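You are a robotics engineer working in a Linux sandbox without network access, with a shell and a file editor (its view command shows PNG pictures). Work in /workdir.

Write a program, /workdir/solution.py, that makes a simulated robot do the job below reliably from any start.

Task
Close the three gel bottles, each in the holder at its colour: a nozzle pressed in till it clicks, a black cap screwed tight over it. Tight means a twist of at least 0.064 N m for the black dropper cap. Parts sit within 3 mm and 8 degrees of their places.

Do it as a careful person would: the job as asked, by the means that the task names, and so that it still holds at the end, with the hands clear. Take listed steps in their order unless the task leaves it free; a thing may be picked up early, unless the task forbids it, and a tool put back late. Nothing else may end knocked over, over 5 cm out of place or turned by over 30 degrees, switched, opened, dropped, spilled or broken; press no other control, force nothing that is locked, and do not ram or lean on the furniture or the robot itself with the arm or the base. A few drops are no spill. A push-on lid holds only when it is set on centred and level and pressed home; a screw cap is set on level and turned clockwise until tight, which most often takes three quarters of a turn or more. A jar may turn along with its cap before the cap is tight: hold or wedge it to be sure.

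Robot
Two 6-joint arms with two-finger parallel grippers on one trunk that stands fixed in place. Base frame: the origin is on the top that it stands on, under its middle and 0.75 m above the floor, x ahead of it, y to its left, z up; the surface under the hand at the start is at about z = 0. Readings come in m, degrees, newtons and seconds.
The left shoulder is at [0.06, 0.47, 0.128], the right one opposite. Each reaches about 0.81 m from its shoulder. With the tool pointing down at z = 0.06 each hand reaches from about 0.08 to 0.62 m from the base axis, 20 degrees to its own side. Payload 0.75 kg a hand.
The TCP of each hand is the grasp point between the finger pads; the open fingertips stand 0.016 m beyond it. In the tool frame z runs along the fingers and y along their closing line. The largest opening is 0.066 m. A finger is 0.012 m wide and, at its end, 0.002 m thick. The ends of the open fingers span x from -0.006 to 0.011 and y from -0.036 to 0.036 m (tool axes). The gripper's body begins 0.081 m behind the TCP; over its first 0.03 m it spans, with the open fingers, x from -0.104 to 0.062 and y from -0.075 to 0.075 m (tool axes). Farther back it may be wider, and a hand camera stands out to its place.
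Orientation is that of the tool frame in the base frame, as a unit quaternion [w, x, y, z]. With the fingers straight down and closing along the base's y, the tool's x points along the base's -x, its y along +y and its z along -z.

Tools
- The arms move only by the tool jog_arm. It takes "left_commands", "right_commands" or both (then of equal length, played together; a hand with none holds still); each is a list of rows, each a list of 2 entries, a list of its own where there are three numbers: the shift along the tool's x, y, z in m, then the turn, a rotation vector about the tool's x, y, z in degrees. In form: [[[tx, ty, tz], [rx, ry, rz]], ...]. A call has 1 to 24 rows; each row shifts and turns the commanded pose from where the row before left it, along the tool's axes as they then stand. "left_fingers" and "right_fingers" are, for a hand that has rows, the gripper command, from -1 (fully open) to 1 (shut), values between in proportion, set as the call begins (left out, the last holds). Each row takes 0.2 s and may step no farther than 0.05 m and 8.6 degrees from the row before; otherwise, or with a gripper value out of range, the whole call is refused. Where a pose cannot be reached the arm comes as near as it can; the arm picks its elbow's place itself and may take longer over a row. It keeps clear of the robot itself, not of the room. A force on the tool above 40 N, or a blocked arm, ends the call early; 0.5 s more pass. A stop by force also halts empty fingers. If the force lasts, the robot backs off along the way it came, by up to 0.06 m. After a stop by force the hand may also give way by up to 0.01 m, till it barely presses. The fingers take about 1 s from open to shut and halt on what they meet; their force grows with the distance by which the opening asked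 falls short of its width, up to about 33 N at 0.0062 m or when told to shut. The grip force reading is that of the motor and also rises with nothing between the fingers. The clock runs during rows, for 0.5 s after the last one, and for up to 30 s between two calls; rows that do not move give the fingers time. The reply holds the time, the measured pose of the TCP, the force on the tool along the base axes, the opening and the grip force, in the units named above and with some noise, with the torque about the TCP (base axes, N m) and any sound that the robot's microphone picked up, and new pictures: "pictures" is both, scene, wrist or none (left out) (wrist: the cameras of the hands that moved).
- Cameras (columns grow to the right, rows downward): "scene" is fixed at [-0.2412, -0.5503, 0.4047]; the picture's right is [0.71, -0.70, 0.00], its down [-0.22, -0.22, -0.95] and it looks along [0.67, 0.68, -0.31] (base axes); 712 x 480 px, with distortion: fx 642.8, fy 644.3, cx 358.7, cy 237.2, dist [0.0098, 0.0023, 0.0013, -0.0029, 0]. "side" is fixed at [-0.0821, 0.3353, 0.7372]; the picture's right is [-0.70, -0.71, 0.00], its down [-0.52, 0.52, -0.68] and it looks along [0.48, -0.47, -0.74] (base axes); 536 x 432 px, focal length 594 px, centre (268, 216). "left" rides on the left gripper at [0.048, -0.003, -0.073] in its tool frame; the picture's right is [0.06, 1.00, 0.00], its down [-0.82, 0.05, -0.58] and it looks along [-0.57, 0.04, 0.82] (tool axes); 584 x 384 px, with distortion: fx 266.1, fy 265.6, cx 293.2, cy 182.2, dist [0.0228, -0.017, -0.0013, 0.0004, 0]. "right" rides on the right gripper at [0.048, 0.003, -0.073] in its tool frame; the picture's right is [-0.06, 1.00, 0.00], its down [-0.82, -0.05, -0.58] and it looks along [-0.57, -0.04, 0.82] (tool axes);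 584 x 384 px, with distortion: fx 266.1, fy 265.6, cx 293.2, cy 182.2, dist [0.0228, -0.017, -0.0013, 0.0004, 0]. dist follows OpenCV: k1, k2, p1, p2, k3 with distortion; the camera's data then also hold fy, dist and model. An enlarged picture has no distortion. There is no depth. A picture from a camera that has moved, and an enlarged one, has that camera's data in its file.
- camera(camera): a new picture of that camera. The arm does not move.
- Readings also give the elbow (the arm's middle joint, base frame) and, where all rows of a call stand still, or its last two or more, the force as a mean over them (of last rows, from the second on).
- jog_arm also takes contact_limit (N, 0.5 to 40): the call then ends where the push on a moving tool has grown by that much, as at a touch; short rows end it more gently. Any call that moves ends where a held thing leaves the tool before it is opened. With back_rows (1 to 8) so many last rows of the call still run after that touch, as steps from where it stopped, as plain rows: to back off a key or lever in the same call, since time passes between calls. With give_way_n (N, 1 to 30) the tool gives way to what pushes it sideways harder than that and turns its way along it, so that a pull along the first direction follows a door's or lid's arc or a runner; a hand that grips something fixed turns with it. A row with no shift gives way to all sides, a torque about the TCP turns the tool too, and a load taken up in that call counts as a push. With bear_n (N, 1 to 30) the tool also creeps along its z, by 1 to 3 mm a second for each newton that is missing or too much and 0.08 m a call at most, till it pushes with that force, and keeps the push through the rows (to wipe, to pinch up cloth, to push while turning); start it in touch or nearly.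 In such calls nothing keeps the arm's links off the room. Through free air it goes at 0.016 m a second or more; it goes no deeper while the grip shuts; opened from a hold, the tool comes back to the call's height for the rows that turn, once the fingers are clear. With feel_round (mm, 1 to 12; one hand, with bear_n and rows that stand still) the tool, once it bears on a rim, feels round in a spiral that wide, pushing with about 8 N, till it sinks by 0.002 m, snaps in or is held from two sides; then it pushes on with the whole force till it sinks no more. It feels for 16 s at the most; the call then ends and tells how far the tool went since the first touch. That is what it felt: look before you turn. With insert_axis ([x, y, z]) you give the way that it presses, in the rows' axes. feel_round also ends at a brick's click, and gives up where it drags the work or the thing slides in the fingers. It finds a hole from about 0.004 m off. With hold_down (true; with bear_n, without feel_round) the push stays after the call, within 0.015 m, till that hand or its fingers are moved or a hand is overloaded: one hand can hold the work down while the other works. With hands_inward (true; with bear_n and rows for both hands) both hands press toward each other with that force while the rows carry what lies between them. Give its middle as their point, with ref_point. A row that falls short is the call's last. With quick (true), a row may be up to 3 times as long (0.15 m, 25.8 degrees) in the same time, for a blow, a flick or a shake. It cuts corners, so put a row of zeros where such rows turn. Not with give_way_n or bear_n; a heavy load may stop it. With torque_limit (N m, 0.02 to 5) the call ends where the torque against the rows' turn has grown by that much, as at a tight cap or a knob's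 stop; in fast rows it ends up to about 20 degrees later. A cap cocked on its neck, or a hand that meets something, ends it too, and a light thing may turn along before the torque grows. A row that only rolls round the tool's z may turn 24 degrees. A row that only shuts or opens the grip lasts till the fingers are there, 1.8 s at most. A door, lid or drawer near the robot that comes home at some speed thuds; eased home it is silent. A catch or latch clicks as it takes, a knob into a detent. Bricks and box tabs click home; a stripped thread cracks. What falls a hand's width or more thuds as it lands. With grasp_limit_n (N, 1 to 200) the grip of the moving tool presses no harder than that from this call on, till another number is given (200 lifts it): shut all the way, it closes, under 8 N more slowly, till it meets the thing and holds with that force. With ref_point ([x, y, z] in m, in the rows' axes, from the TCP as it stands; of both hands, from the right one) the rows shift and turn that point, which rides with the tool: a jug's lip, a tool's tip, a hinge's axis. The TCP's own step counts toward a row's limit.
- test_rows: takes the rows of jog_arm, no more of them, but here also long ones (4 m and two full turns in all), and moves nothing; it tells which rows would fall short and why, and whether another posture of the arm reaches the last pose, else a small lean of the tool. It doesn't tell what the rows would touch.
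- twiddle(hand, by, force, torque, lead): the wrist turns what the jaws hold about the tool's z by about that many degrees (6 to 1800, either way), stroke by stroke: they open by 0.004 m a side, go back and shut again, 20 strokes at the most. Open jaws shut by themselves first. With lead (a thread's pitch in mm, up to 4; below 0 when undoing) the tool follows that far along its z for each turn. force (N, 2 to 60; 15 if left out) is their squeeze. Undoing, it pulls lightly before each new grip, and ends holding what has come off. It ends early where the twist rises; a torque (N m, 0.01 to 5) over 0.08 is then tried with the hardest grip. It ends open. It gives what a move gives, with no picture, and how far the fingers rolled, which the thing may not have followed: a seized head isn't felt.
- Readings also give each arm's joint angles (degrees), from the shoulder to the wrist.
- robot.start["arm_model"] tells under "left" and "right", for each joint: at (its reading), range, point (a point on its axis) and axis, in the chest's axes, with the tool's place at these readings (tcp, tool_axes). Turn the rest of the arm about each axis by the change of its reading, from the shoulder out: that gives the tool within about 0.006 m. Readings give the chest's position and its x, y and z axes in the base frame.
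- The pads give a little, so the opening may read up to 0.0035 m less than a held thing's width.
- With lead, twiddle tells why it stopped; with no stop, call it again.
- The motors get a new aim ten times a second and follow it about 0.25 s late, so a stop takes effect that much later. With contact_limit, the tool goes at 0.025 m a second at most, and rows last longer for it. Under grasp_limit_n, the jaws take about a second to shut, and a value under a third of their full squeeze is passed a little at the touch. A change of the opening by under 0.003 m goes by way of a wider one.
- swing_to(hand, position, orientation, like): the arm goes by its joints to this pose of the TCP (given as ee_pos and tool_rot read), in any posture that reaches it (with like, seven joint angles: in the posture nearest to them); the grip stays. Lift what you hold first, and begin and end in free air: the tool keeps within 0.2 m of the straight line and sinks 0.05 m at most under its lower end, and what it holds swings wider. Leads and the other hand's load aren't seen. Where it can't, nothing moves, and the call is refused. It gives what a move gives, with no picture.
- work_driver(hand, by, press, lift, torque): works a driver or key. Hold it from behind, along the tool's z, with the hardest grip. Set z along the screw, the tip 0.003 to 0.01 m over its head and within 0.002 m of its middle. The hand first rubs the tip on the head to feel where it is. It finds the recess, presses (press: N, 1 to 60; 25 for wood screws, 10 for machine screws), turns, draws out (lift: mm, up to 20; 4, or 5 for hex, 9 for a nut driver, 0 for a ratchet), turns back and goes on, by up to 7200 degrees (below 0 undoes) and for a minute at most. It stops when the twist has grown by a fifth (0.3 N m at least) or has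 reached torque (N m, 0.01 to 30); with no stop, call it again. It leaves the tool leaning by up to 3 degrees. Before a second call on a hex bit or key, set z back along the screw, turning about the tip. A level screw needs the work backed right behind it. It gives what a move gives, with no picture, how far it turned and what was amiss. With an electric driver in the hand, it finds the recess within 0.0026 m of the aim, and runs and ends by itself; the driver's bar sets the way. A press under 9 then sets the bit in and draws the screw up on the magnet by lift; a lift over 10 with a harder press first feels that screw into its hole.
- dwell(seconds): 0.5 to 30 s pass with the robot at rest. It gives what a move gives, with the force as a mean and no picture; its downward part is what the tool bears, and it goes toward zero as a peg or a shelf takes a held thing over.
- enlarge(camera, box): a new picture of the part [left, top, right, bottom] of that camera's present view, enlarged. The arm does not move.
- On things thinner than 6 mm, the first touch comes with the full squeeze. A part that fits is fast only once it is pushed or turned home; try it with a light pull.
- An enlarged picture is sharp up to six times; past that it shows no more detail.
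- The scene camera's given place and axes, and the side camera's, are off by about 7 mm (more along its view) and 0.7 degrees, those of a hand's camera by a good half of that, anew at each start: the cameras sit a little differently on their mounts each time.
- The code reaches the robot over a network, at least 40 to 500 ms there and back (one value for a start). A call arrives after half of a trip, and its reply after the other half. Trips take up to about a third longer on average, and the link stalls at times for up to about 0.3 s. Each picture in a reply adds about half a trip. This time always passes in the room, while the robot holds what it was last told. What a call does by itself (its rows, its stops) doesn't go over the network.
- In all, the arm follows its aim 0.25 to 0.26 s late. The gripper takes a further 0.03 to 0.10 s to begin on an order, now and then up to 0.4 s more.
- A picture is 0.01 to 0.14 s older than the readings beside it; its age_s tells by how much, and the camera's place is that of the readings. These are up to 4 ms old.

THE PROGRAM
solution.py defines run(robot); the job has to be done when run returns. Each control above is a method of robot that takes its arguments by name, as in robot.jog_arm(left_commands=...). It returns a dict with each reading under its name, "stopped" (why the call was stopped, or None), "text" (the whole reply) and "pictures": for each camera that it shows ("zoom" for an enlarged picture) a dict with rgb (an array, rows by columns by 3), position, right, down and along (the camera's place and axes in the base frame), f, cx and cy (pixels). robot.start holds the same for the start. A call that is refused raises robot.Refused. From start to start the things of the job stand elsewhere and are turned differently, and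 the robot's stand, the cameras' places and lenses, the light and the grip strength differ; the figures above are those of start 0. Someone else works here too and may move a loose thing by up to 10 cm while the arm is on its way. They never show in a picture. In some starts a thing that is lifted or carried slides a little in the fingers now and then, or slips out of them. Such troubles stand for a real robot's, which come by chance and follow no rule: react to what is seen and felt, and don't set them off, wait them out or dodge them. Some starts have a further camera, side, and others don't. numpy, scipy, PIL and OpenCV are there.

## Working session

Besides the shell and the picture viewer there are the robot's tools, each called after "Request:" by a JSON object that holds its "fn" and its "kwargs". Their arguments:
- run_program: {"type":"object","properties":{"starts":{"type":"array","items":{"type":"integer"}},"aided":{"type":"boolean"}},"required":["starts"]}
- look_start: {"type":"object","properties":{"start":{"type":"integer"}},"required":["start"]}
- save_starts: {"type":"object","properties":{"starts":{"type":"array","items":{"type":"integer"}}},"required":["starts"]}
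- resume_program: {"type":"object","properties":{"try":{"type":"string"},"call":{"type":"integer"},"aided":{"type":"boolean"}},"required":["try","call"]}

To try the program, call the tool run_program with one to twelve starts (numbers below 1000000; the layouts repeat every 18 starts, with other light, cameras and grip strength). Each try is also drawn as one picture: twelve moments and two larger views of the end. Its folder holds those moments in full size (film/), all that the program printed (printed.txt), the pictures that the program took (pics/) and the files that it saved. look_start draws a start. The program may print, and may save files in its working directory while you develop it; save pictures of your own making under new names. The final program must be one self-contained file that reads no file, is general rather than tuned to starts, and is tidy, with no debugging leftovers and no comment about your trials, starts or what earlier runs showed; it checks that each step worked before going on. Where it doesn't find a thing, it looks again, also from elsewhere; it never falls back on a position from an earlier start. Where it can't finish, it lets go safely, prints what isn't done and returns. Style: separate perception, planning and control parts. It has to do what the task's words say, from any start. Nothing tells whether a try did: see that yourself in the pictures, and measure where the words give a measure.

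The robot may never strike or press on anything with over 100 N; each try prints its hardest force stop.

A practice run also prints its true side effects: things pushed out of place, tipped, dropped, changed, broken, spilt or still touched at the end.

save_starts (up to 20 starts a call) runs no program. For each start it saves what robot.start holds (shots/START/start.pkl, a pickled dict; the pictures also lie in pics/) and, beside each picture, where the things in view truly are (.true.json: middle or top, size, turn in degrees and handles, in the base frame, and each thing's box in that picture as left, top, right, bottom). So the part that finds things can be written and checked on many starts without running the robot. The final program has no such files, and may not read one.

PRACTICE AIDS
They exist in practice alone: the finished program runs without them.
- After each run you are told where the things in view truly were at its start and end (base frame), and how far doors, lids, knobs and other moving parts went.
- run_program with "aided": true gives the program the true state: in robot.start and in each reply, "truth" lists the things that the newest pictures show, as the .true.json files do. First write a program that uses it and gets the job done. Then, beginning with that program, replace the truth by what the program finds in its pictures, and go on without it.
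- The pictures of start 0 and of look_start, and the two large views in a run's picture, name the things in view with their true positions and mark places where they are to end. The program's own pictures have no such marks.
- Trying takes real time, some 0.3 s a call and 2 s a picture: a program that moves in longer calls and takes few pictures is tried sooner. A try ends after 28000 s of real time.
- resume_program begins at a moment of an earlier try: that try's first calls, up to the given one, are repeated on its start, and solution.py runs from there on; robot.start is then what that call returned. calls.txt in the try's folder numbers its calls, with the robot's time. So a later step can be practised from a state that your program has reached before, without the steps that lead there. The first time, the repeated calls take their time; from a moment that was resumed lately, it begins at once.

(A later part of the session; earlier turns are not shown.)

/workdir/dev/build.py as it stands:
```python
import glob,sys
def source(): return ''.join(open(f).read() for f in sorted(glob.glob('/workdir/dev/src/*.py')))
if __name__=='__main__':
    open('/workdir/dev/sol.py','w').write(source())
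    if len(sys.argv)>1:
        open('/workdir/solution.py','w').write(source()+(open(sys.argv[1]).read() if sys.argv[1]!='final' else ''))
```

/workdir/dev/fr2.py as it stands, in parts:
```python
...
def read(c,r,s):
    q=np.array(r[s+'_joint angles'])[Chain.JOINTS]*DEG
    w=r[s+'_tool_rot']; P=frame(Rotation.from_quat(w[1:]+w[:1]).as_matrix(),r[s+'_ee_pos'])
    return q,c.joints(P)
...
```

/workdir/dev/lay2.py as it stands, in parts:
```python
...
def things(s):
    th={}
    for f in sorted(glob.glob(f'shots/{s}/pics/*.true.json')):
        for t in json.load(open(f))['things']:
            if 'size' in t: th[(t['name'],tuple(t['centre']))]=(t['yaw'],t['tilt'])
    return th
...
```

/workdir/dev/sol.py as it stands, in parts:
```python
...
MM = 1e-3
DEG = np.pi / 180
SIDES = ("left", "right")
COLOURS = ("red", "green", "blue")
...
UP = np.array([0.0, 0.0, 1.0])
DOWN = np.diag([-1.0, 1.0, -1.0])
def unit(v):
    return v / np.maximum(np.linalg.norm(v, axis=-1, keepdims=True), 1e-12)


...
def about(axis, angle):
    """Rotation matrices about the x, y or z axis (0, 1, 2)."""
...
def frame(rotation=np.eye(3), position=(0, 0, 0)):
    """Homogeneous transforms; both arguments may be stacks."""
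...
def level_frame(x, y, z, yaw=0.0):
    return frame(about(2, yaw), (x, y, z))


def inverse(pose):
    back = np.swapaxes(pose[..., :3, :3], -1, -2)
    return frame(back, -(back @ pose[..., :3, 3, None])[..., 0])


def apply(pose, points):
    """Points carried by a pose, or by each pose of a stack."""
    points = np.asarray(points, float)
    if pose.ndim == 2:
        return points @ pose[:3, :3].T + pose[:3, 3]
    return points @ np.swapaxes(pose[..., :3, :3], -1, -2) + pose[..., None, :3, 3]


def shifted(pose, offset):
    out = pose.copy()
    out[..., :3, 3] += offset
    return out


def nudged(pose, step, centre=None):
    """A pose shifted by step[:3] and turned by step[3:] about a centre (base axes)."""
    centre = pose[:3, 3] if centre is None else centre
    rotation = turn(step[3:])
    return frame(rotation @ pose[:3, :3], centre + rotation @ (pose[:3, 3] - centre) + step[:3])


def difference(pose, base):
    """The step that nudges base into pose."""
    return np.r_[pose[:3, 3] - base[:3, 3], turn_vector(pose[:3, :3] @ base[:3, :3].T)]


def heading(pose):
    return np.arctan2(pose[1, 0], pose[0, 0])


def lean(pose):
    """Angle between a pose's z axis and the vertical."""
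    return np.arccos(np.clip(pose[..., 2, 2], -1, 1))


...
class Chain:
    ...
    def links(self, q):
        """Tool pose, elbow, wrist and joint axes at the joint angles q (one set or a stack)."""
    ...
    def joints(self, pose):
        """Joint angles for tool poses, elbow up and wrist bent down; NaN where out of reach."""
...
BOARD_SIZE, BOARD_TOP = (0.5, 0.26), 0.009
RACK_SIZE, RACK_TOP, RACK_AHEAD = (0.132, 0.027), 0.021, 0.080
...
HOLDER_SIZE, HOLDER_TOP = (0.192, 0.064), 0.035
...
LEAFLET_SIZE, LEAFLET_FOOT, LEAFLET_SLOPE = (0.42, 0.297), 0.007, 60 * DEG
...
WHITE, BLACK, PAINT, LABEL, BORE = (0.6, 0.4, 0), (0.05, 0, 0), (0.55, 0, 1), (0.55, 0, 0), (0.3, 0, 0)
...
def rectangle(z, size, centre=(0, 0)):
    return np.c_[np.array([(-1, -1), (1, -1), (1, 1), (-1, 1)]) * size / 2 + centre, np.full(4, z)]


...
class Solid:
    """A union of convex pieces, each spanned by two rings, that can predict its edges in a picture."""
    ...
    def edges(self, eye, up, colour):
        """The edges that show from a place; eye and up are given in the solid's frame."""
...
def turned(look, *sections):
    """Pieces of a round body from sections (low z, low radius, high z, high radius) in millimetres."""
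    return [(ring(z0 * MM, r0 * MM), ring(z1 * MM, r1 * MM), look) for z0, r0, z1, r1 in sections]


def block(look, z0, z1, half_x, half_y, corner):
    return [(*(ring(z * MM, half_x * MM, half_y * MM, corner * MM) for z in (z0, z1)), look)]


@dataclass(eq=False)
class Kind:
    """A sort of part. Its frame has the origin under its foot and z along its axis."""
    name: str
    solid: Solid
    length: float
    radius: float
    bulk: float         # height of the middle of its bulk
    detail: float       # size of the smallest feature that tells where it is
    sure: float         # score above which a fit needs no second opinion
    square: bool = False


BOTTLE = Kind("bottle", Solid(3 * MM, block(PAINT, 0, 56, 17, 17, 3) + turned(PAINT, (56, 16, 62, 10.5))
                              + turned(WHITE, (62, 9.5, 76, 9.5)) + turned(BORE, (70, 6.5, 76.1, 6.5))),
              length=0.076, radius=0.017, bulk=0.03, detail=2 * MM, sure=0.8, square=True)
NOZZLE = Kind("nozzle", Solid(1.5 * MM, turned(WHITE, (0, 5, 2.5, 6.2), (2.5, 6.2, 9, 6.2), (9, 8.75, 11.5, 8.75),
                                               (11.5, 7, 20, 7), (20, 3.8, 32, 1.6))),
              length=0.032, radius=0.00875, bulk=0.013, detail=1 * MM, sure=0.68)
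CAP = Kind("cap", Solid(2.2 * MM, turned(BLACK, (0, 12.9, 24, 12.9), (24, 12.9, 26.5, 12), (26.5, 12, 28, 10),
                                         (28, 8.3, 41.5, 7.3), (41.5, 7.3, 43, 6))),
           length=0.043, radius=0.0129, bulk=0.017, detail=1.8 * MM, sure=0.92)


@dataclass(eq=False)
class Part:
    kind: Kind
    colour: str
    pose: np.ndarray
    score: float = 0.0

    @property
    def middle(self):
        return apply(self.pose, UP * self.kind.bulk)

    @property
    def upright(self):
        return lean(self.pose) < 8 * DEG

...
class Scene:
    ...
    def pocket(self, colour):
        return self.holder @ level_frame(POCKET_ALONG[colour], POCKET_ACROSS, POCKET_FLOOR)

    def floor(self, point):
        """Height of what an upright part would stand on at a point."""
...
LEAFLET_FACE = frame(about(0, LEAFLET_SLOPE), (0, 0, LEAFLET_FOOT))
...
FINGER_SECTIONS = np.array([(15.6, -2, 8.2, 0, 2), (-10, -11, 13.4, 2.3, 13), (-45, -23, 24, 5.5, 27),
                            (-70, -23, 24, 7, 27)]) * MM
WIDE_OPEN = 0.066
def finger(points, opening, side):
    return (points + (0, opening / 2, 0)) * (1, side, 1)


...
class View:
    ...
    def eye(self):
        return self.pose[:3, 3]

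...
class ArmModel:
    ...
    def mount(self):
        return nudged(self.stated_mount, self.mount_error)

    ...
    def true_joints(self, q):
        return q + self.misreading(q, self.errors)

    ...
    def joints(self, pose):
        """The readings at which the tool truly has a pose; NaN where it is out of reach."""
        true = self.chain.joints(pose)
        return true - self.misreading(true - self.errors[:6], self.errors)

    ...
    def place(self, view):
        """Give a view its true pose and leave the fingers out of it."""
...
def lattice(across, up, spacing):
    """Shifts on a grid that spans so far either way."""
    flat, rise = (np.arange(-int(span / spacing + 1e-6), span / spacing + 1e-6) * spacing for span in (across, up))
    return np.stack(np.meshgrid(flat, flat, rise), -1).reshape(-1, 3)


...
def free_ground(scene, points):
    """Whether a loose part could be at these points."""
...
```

View /workdir/dev/m.png

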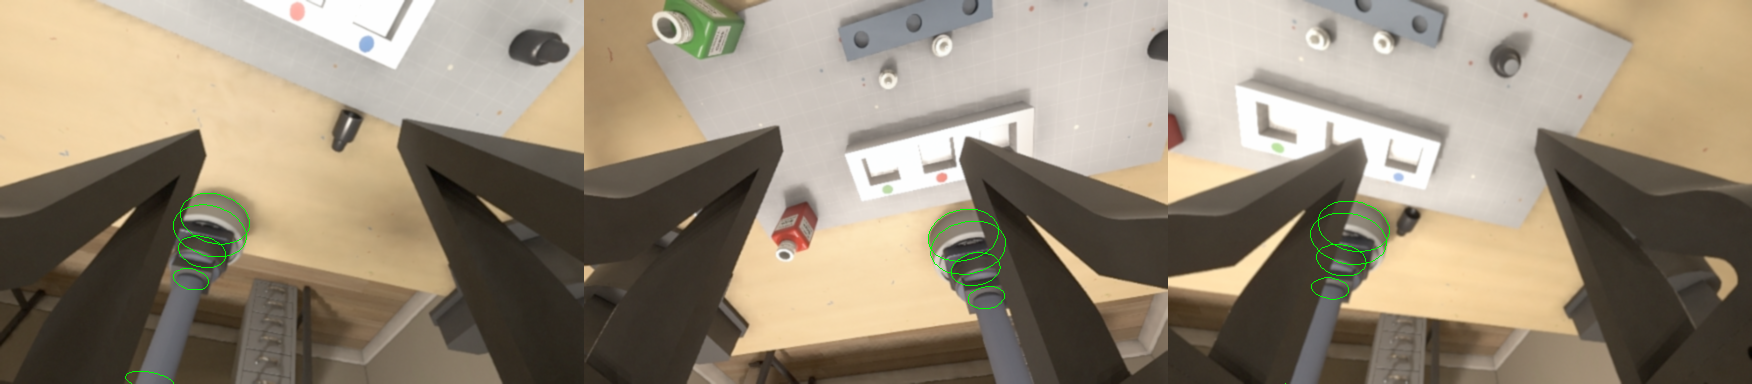

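```bash
cd /workdir && python3 - <<'E'
p='dev/src/10_things.py'; s=open(p).read()
a=s.index('@dataclass(eq=False)\nclass Kind'); b=s.index('@dataclass(eq=False)\nclass Part')
s=s[:a]+'''@dataclass(eq=False)
class Kind:
    """A sort of part. Its frame has the origin under its foot and z along its axis."""
    name: str
    solid: Solid
    length: float
    radius: float
    bulk: float             # height of the middle of its bulk
    detail: float           # size of the smallest feature that tells where it is
    sure: float             # score above which a fit needs no second opinion
    width: float            # where the fingers hold it
    grip_heights: tuple     # for a grip along its axis, and for one from the side
    lying: float            # its tilt when it lies on a flat floor
    rights_itself: float    # a tilt at which it may be let go and still comes to stand
    square: bool = False


BOTTLE = Kind(
    "bottle",
    Solid(3 * MM, block(PAINT, 0, 56, 17, 17, 3) + turned(PAINT, (56, 16, 62, 10.5))
          + turned(WHITE, (62, 9.5, 76, 9.5)) + turned(BORE, (70, 6.5, 76.1, 6.5))),
    length=76 * MM, radius=17 * MM, bulk=30 * MM, detail=2 * MM, sure=0.8, width=34 * MM,
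    grip_heights=(44 * MM, 34 * MM), lying=90 * DEG, rights_itself=0.0, square=True)
NOZZLE = Kind(
    "nozzle",
    Solid(1.5 * MM, turned(WHITE, (0, 5, 2.5, 6.2), (2.5, 6.2, 9, 6.2), (9, 8.75, 11.5, 8.75),
                           (11.5, 7, 20, 7), (20, 3.8, 32, 1.6))),
    length=32 * MM, radius=8.75 * MM, bulk=13 * MM, detail=1 * MM, sure=0.68, width=14 * MM,
    grip_heights=(16.5 * MM, 18.4 * MM), lying=101.6 * DEG, rights_itself=8 * DEG)
CAP = Kind(
    "cap",
    Solid(2.2 * MM, turned(BLACK, (0, 12.9, 24, 12.9), (24, 12.9, 26.5, 12), (26.5, 12, 28, 10),
                           (28, 8.3, 41.5, 7.3), (41.5, 7.3, 43, 6))),
    length=43 * MM, radius=12.9 * MM, bulk=17 * MM, detail=1.8 * MM, sure=0.92, width=25.8 * MM,
    grip_heights=(12 * MM, 14 * MM), lying=90 * DEG, rights_itself=0.0)


'''+s[b:]
open(p,'w').write(s)
E
cat > dev/src/30_planning.py <<'E'


# ======================================================================================
# Planning
# ======================================================================================

GRIP_DEPTH = 11.6 * MM      # a part's axis crosses the fingers this far beyond the TCP
HOVER = 55 * MM             # length of the straight way to and from a grip
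FAR = 30 * MM               # clearances beyond this are all alike
TIGHT = 2.5 * MM            # least clearance on a slow, straight way

# Boxes in the tool frame (x, y and z ranges): rail, motor, and the two camera housings.
HAND_BOXES = np.array([[(-24, 30), (-75, 75), (-96, -72)], [(-35, 12), (-20, 20), (-130, -96)],
                       [(-108, -55), (-21, 21), (-135, -95)], [(20, 62), (-10, 10), (-90, -68)]]) * MM


def box_skin(ranges):
    """Points spread over a box's faces."""
    grid = np.stack(np.meshgrid(*(np.linspace(a, b, int((b - a) / (15 * MM)) + 2) for a, b in ranges)), -1)
    points = grid.reshape(-1, 3)
    return points[np.isclose(points[:, :, None], ranges).any((1, 2))]


def finger_skin():
    points = []
    for z in np.array([15.6, 10, 4, -3, -10, -20, -32, -45, -58]) * MM:
        x0, x1, y0, y1 = (np.interp(-z, -FINGER_SECTIONS[:, 0], column) for column in FINGER_SECTIONS.T[1:])
        points += [(x, y, z) for x in np.linspace(x0, x1, 3 if z > -15 * MM else 4) for y in (y0, y1)]
    return np.array(points)


FINGER_SKIN = finger_skin()
BODY_SKIN = np.vstack([box_skin(ranges) for ranges in HAND_BOXES])
CAMERA_CORNERS = np.array(list(itertools.product(*HAND_BOXES[2])))


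def ready_opening(kind):
    return kind.width + 12 * MM


class Room:
    """The things that a hand must keep clear of, as boxes with rounded upright edges."""

    def __init__(self, scene=None, without=(), hands=()):
        self.things = []
        self.add(np.eye(4), (0.104, 0.104), 0, 0.035, corner=0.052)
        self.add(np.eye(4), (0.084, 0.084), 0, 0.1, corner=0.042)
        self.add(np.eye(4), (0.05, 0.05), 0, 0.9, corner=0.025)
        for y in (0.47, -0.47):
            self.add(level_frame(0.03, y, 0), (0.26, 0.21), 0, 0.03, corner=0.04)
            self.add(level_frame(0.06, y, 0), (0.16, 0.16), 0, 0.2, corner=0.08)
        self.add(level_frame(0.32, -0.7, 0), (0.6, 0.45), 0, 0.09)
        for hand in hands:
            self.add(hand, (0.23, 0.23), -0.26, 0.02, corner=0.115)
        if scene is None:
            return
        self.add(scene.board, BOARD_SIZE, -0.1, BOARD_TOP, give=1.5 * MM)
        self.add(scene.board @ level_frame(0, RACK_AHEAD, 0), RACK_SIZE, 0, RACK_TOP, give=1 * MM)
        self.add(scene.holder, HOLDER_SIZE, 0, HOLDER_TOP)
        if scene.leaflet is not None:
            face = scene.leaflet @ LEAFLET_FACE @ level_frame(0, LEAFLET_SIZE[1] / 2, 0)
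            self.add(face, LEAFLET_SIZE, -0.1, 0)
        for part in scene.parts:
            if part not in without:
                self.add_part(part)

    def add(self, pose, size, low, high, corner=0.0, give=0.0):
        corners = apply(pose, np.vstack([rectangle(z, size) for z in (low, high)]))
        self.things.append((inverse(pose @ frame(position=UP * (low + high) / 2)),
                            np.r_[size, high - low] / 2, corner, give, corners.min(0), corners.max(0)))

    def add_part(self, part):
        kind = part.kind
        shoulder, neck = {BOTTLE: (60 * MM, 10 * MM), NOZZLE: (20 * MM, 4 * MM), CAP: (28 * MM, 8.5 * MM)}[kind]
        self.add(part.pose, (2 * kind.radius,) * 2, 0, shoulder, corner=3 * MM if kind.square else kind.radius)
        self.add(part.pose, (2 * neck,) * 2, 0, kind.length, corner=neck)

    def distance(self, points, reach=FAR):
        """From each of a list of points to the nearest thing; only right up to reach."""
        nearest = points[:, 2] + 1.5 * MM
        x, y, z = np.ascontiguousarray(points.T)
        for back, half, corner, give, low, high in self.things:
            near = np.flatnonzero((z < high[2] + reach) & (y > low[1] - reach) & (y < high[1] + reach)
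                                  & (x > low[0] - reach) & (x < high[0] + reach))
            out = np.abs(apply(back, points[near])) - half + (corner, corner, 0)
            flat = np.hypot(*np.maximum(out[:, :2], 0).T) + np.minimum(out[:, :2].max(1), 0) - corner
            gap = np.maximum(np.maximum(flat, out[:, 2]), np.hypot(np.maximum(flat, 0), np.maximum(out[:, 2], 0)))
            nearest[near] = np.minimum(nearest[near], gap + give)
        return nearest

    def clearance(self, model, q, opening, load=np.zeros((0, 3))):
        """How far an arm stays from everything, and from itself, at each of a list of readings."""
        if not len(q):
            return np.zeros(0)
        tool, elbow, wrist, _ = model.chain.links(model.true_joints(q))
        fingers = np.vstack([finger(FINGER_SKIN, opening, side) for side in (1, -1)])
        skin = apply(tool, np.vstack([fingers, BODY_SKIN, load]))
        padding = np.r_[(FINGER_SKIN[0, 2] - fingers[:, 2]) * 0.03, [3 * MM] * len(BODY_SKIN), np.zeros(len(load))]
        gaps = self.distance(skin.reshape(-1, 3)).reshape(len(q), -1) - padding
        forearm = wrist[:, None] + np.linspace(0, 1, 11)[:, None] * (elbow - wrist)[:, None]
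        limbs = np.concatenate([apply(tool, np.outer([-0.13, -0.16, -0.19], UP)), forearm], 1)
        limb_gaps = self.distance(limbs.reshape(-1, 3), 0.08).reshape(len(q), -1) - 0.042
        own = np.linalg.norm(apply(tool, CAMERA_CORNERS)[:, :, None] - forearm[:, None], axis=-1).min((1, 2)) - 0.025
        return np.minimum.reduce([gaps.min(1), limb_gaps.min(1), own, np.full(len(q), FAR)])


def joint_room(model, q):
    """The angle to the nearest joint limit, a stretched elbow or a straight wrist; NaN out of reach."""
    low, high = model.chain.limits.T
    return np.minimum(q - np.maximum(low, np.array([-180, -180, 24, -180, 15, -180]) * DEG), high - q).min(-1)


def strain(model, room, poses, opening):
    """What it costs to hold the tool at each of these poses; infinite where it cannot be there."""
    q = model.joints(poses)
    spare, cost = joint_room(model, q), np.full(len(poses), np.inf)
    able = np.flatnonzero(spare > 3 * DEG)
    gap = room.clearance(model, q[able], opening)
    cost[able] = np.where(gap < TIGHT, np.inf, np.maximum(12 * MM - gap, 0) / (4 * MM))
    return cost + np.nan_to_num(np.maximum(25 * DEG - spare, 0) / (12 * DEG) + np.abs(q[:, 5]) / 8)


def backed_off(poses, length=HOVER):
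    return poses @ frame(position=-UP * length)


def between(a, b):
    """Joint angles from a to b, in small steps."""
    return np.linspace(a, b, int((np.abs(b - a) / (1, 1, 1, 2, 2, 4)).max() / (1.2 * DEG)) + 2)


def straight(model, start, end, step=3 * MM):
    """Readings that take the tool in a straight line from one pose to another."""
    change = difference(end, start)
    count = int(max(np.linalg.norm(change[:3]) / step, np.linalg.norm(change[3:]) / (step * 8))) + 1
    return model.joints(np.array([nudged(start, change * share) for share in np.arange(1, count + 1) / count]))


def route(model, room, start, end, opening, load=np.zeros((0, 3))):
    """Joint angles that lead from start to end: up, across by way of one stop if need be, and down."""
    def gap(path):
        return room.clearance(model, path, opening, load).min() if (joint_room(model, path) > 0).all() else -np.inf

    def rises(q):
        pose = model.pose(q)
        least = min(gap(q[None]), TIGHT) - 0.5 * MM
        paths = [np.vstack([q, straight(model, pose, shifted(pose, UP * height), 10 * MM)])
                 for height in (0.0, 0.025, 0.05, 0.08, 0.12)]
        return paths[:1] + [path for path in paths[1:] if np.isfinite(path).all() and gap(path) > least]

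    def over(x, y, z):
        return model.joints(frame(DOWN, (x, y * np.sign(model.chain.shoulder[1]), z)))

    ends = sorted(itertools.product(rises(start), rises(end)), key=lambda pair: len(pair[0]) + len(pair[1]))
    stops = [np.r_[over(x, y, z)[:5], (start[5] + end[5]) / 2]
             for z in (0.2, 0.27) for y in (0.1, 0.25) for x in (0.24, 0.32, 0.17)]
    for margin in (18 * MM, 8 * MM):
        for up, down in ends:
            if gap(np.array([up[-1], down[-1]])) > margin and gap(between(up[-1], down[-1])) > margin:
                return [up, between(up[-1], down[-1]), down[::-1]]
    up, down = ends[-1]
    for margin in (8 * MM, min(gap(np.array([up[-1], down[-1]])), 5 * MM) - 1 * MM):
        for stop in [(up[-1] + down[-1]) / 2] + sorted(stops, key=lambda q: np.abs(q - up[-1] / 2 - down[-1] / 2).sum()):
            across = [between(up[-1], stop), between(stop, down[-1])]
            if gap(np.vstack(across)) > max(margin, 0):
                return [up, *across, down[::-1]]
    return None


def grip_pose(kind, slant):
    """The tool's pose in a part's frame, the fingers closing along its y and slanting from its axis."""
    sideways = np.minimum(np.abs(slant) / (40 * DEG), 1)
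    height = np.interp(sideways, (0, 1), kind.grip_heights)
    off_centre = 2.5 * MM * (sideways if kind is CAP else np.ones_like(sideways))
    touch = np.stack([off_centre, 0 * sideways, GRIP_DEPTH + 0 * sideways], -1)
    return frame(about(1, slant) @ DOWN, height[..., None] * UP) @ frame(position=-touch)


def resting(kind, spot, yaws, tilt):
    """Poses of a part whose bulk is over a spot and whose lowest point is on it."""
    lowest = (kind.solid.corners @ about(1, tilt)[2]).min()
    rotations = about(2, yaws) @ about(1, tilt)
    return frame(rotations, spot - UP * lowest - rotations[..., 2] * kind.bulk * (1, 1, 0))


@dataclass
class Move:
    """One pick and place. The part's frame is first spun about its axis so that the fingers close along its y."""
    side: str
    spin: float
    slant: float
    cost: float
    target: np.ndarray = None
    last: bool = False


class Planner:
    """Finds the next move that brings a part nearer to its seat: straight there, or by way of the table."""

    YAWS = np.arange(0, 360, 15) * DEG

    def __init__(self, models, scene, part, seat, base, parked):
        self.models, self.scene, self.part, self.seat, self.kind = models, scene, part, seat, part.kind
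        self.rooms = {side: Room(scene, [part], [parked[other] for other in SIDES if other != side]) for side in SIDES}
        self.spots = self.free_spots()
        self.seatings = {side: self.best_seating(side, Room(scene, [part, *base])) for side in SIDES}

    def rate(self, side, poses, room=None):
        """The cost of gripping or letting go at these poses, the ways there and back included."""
        model, room, opening = self.models[side], room or self.rooms[side], ready_opening(self.kind)
        tilt, roll = np.pi - lean(poses), np.abs(np.arcsin(poses[:, 2, 1]))
        cost = np.where((tilt < 62 * DEG) & (roll < 32 * DEG), (tilt / (40 * DEG)) ** 2 + roll / (10 * DEG), np.inf)
        for way, width, share in ((poses, opening, 1), (backed_off(poses, HOVER / 2), opening, 0.1),
                                  (backed_off(poses), WIDE_OPEN, 0.3), (shifted(poses, UP * HOVER), opening, 0.3)):
            able = np.isfinite(cost)
            cost[able] += share * strain(model, room, way[able], width)
        return cost

    def spins(self, part):
        if self.kind.square:
            return np.arange(4) * np.pi / 2
        return self.YAWS + np.arctan2(part.pose[2, 1], part.pose[2, 0])

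    def picks(self, part):
        """The best grip on a part for each hand and slant."""
        slants = np.array([0, -15, 15, -30, 30]) if part.upright else np.arange(-120, 121, 4)
        spins, found = self.spins(part), []
        poses = part.pose @ frame(about(2, spins)) @ grip_pose(self.kind, slants * DEG)[:, None]
        for side in SIDES:
            costs = self.rate(side, poses.reshape(-1, 4, 4)).reshape(len(slants), -1)
            found += [Move(side, spins[cost.argmin()], slant * DEG, cost.min())
                      for slant, cost in zip(slants, costs) if np.isfinite(cost.min())]
        return sorted(found, key=lambda move: move.cost)

    def best_seating(self, side, room):
        targets = self.seat @ frame(about(2, np.arange(4) * np.pi / 2 if self.kind.square else self.YAWS))
        grips = targets @ grip_pose(self.kind, np.array(0.0))
        costs = self.rate(side, grips, room) + strain(self.models[side], room, backed_off(grips, HOVER + 15 * MM),
                                                      self.kind.width) * 0.1
        return costs.min(), targets[costs.argmin()]

    def free_spots(self):
        """Level places to put a part down, roomy ones near its seat first."""
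        grid = np.array([(x, y, 0.0) for x in np.arange(0.12, 0.48, 0.02) for y in np.arange(-0.38, 0.39, 0.02)])
        reach = self.kind.length - self.kind.bulk + 5 * MM
        floors = np.array([[self.scene.floor(point + shift) for shift in lattice(reach, 0, reach)] for point in grid])
        grid = (grid + UP * floors[:, :1])[np.ptp(floors, axis=1) == 0]
        room = Room(self.scene, [self.part])
        room.things = [thing for thing in room.things if thing[-1][2] > BOARD_TOP + MM]
        space = room.distance(grid * (1, 1, 0) + UP * 0.015, 0.1, table=False)
        merits = np.minimum(space, reach + 0.03) - 0.1 * np.linalg.norm(grid - self.seat[:3, 3], axis=1)
        merits[(space < reach + 8 * MM) | ~free_ground(self.scene, grid)] = -np.inf
        spots = []
        while np.isfinite(merits.max()) and len(spots) < 20:
            spots.append(grid[merits.argmax()])
            merits[np.linalg.norm(grid - spots[-1], axis=1) < 0.065] = -np.inf
        return spots

    def puts(self, picks, spot, tilts, yaws):
        """Moves that leave the part on a spot at one of these tilts, the easiest first."""
        targets = np.concatenate([resting(self.kind, spot, yaws, tilt) for tilt in tilts])
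        extra = np.minimum(lean(targets), 20 * DEG) / (10 * DEG)
        moves = []
        for pick in picks:
            costs = pick.cost + extra + self.rate(pick.side, targets @ grip_pose(self.kind, np.array(pick.slant)))
            moves += [replace(pick, cost=cost, target=target) for cost, target in zip(costs, targets) if cost < np.inf]
        return sorted(moves, key=lambda move: move.cost)

    def stagings(self, part, picks, lying):
        """Moves worth trying that stand the part on a free spot, or else lay it down there."""
        if lying:
            picks = [pick for side in SIDES for pick in [pick for pick in picks if pick.side == side][:2]]
            for spot in self.spots[:8]:
                moves = self.puts(picks, spot, (self.kind.lying, -self.kind.lying), self.YAWS[::3])
                headings = {}
                for move in moves:
                    headings.setdefault(tuple(np.round(move.target[:2, 2], 2)), move)
                yield from headings.values()
        else:
            picks = [pick for pick in picks if abs(pick.slant) < 61 * DEG]
            slack = 0.0 if part.upright else self.kind.rights_itself
            best = [move for spot in self.spots
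                    for move in self.puts(picks, spot, sorted({-slack, 0.0, slack}), self.YAWS[::2])[:1]]
            yield from sorted(best, key=lambda move: round(move.cost))

    def search(self, part, depth):
        picks = self.picks(part)
        direct = [replace(pick, cost=pick.cost + self.seatings[pick.side][0], target=self.seatings[pick.side][1],
                          last=True) for pick in picks if part.upright and pick.slant == 0]
        direct = min(direct, key=lambda move: move.cost, default=None)
        if direct and np.isfinite(direct.cost):
            return direct
        for lying in (False, True)[:min(depth, 1 if part.upright else 2)]:
            for move in self.stagings(part, picks, lying):
                pose = move.target if lying else level_frame(*move.target[:3, 3], heading(move.target))
                if self.search(replace(part, pose=pose), depth - 1):
                    return move
        return None

    def next_move(self):
        if all(cost == np.inf for cost, _ in self.seatings.values()):
            return None
        return self.search(self.part, 2)


def viewpoints(model, room, point, distance):
    """Readings from which a hand's camera has a point clear of the fingers, and the ways it then looks."""
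    ahead = model.mount[:3, 3] + distance * np.array([-np.sin(17 * DEG), 0, np.cos(17 * DEG)])
    rotations = np.concatenate([about(2, Planner.YAWS) @ DOWN @ about(1, tilt * DEG) for tilt in (0, 15, -15, -30)])
    poses = frame(rotations, point) @ frame(position=-ahead)
    costs = strain(model, room, poses, WIDE_OPEN) + (np.pi - lean(poses)) / (40 * DEG)
    able = costs < 3.5
    return model.joints(poses[able]), unit(point - (poses[able] @ model.mount)[:, :3, 3]), costs[able]
E
python3 - <<'E'
p='/workdir/dev/src/30_planning.py'; s=open(p).read()
s=s.replace('''    def distance(self, points, reach=FAR):''','''    def distance(self, points, reach=FAR, table=True):''').replace("nearest = points[:, 2] + 1.5 * MM","nearest = points[:, 2] + 1.5 * MM if table else np.full(len(points), reach)")
open(p,'w').write(s)
E
cat > dev/t_plan.py <<'E'
import sys,pickle,glob,time,json; sys.path.insert(0,'/workdir/dev')
from sol import *
np.set_printoptions(precision=3,suppress=True,linewidth=170)
C=pickle.load(open('dev/t_cal.pkl','rb')); F=sorted(C); KINDS={k.name:k for k in (BOTTLE,NOZZLE,CAP)}
for i in map(int,sys.argv[1:]):
    models,_,sc=C[F[i]]; sc.parts=[Part(KINDS[k],c,p,s) for k,c,p,s in pickle.load(open(f'dev/parts_{i}.pkl','rb'))]
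    sc.parts=[p for p in sc.parts if p.middle[1]>-.45]
    parked={s:frame(DOWN,(.24,g*.4,.26)) for s,g in zip(SIDES,(1,-1))}; out=[]; t0=time.process_time(); stack={c:[] for c in COLOURS}
    for kind,z in ((BOTTLE,0),(NOZZLE,.067),(CAP,.062)):
        for c,p in zip(COLOURS,[p for p in sc.parts if p.kind is kind]):
            c=p.colour or c; seat=shifted(sc.pocket(c),UP*z); txt=kind.name[0]+':'
            for n in range(4):
                m=Planner(models,sc,p,seat,stack[c],parked).next_move()
                if m is None: txt+='NONE'; break
                a=p.pose@frame(about(2,m.spin))@grip_pose(kind,np.array(m.slant)); b=m.target@grip_pose(kind,np.array(m.slant)); M=models[m.side]
                load=apply(inverse(grip_pose(kind,np.array(m.slant))),kind.solid.corners[:,::4].reshape(-1,3))
                r=route(M,Room(sc,[p]),M.joints(shifted(a,UP*HOVER)),M.joints(shifted(b,UP*HOVER)),kind.width,load)
                txt+=f"{m.side[0]}{m.cost:.1f}"+(f"/{m.slant/DEG:.0f}>{lean(m.target)/DEG:.0f}" if not m.last else '')+('' if r else 'NOROUTE')+','
                p.pose=m.target if lean(m.target)>.5 else level_frame(*m.target[:3,3],heading(m.target))
                if m.last: break
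            p.pose=seat; stack[c].append(p); out.append(txt)
    print(F[i][14:17],' '.join(out),round(time.process_time()-t0),flush=True)
E
python3 dev/build.py && export OMP_NUM_THREADS=1 && (timeout 500 python3 dev/t_plan.py 0 1 2 3 4 5 6 7 8 > dev/o1.txt 2>&1 & timeout 500 python3 dev/t_plan.py 9 10 11 12 13 14 15 16 > dev/o2.txt 2>&1; wait; cat dev/o1.txt dev/o2.txt)
```

```text
108 b:l0.3/0>0,r0.1, b:l0.2, b:l0.2/0>0,r0.2, n:r8.6/-120>102,l8.1/-60>8,l0.1/0>0,r0.0, n:r0.4/-15>0,l0.1, n:r0.2, c:r0.6, c:r1.6, c:r4.7/48>0,r0.7, 47
109 b:l0.2, b:l0.3, b:l4.0/-52>0,r0.2, n:l1.8, n:r2.2/-15>0,l0.0, c:r1.0, c:r1.3/0>0,r1.3/0>0,r1.3/0>0,r1.3/0>0, c:r6.2/-60>0,r0.7, 54
110 b:l2.5/-88>90,l3.4/-60>0,l0.2, b:l0.4, b:l3.6/-48>0,l0.3, n:r0.0, n:l0.3, n:l0.4, c:r0.6, c:r0.8, c:r0.8, 23
111 b:l0.1, b:l0.4, b:l0.4, n:r6.5/-108>102,r6.4/-60>0,r0.0, n:l0.0, n:r2.5, c:r0.6, c:r0.6, c:r6.2/48>0,r1.0, 14
112 b:l0.1, b:l0.2, b:l0.1, n:l1.9, n:l6.8/-104>102,l7.5/-60>0,l0.0, c:r1.3/0>0,l0.7, c:l1.0, c:r1.2, 16
113 b:l0.1, b:l0.1, b:l0.2, n:l1.6, n:l1.5, n:r0.2, c:r0.6, c:r1.2/0>0,r1.3/0>0,r1.3/0>0,r1.3/0>0, c:r4.2/108>90,r5.0/40>0,r0.7, 66
114 b:r2.6/88>90,r3.4/48>0,l0.2, b:l0.2, b:l0.2/0>0,r0.1, n:r0.0, n:r2.5, n:l0.1/0>0,r0.0, c:r0.6, c:r1.3, c:r0.6, 32
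115 b:l0.3, b:l0.3, b:l3.8/-48>0,l0.1, n:l0.1, n:l6.3/108>102,l6.3/-56>0,l0.0, c:l0.6, c:r2.0/-15>0,l0.7, c:r1.3/0>0,l1.0, 27
116 b:l0.2, b:l4.6/56>0,l0.3, b:l0.4, n:r7.7/120>102,r8.8/-56>8,l0.0, n:l2.7, n:l1.4, c:r1.7, c:r1.2/0>0,r1.3/0>0,r1.3/0>0,r1.3/0>0, c:l0.7, 53
117 b:l3.8/-88>90,l3.4/-60>0,l0.1, b:l0.4, b:l0.5, n:r0.8, n:l0.3, c:r0.6, c:r0.6, c:l4.1, 20
118 b:l0.1, b:l0.4, b:l0.5, n:l0.4, n:r0.3, n:l0.3, c:r0.6, c:r5.1/-48>0,r0.6, c:r0.7, 16
119 b:l0.2, b:l0.3, b:l0.2, n:l1.9, n:r3.6, n:r1.5, c:r0.7, c:r0.6, c:r1.1, 8
120 b:l0.2, b:l0.1, b:l8.2/-44>0,l0.3, n:l0.8, n:l0.2, n:r0.4/-15>0,l0.0, c:r1.3/0>0,l0.7, c:r0.6, c:r1.3/0>0,l0.7, 28
122 b:r2.0, b:l1.1, b:l0.2/0>0,r0.5, n:r1.9, n:r1.2, n:r0.0, c:r0.6, c:r0.6, c:r0.6, 12
123 b:l0.1, b:l0.2, b:l0.2, n:l0.2, n:r0.0/0>0,l0.5/-15>0,l0.0, n:l0.3, c:r0.6, c:r1.2/0>0,r1.3/0>0,r1.3/0>0,r1.3/0>0, c:r5.1/48>0,r0.7, 73
124 b:l0.3, b:l0.3, b:l0.4, n:l0.1, n:l2.3/-15>0,l0.0, n:r0.0, c:r0.6, c:r1.2, c:r3.5/108>90,r6.5/36>0,r0.8, 30
125 b:l0.2, b:l0.1, b:l1.2, n:l1.7, n:l2.8, n:l0.1/0>0,r0.0, c:r0.6, c:r1.3/0>0,l0.6, c:r0.6, 16
```

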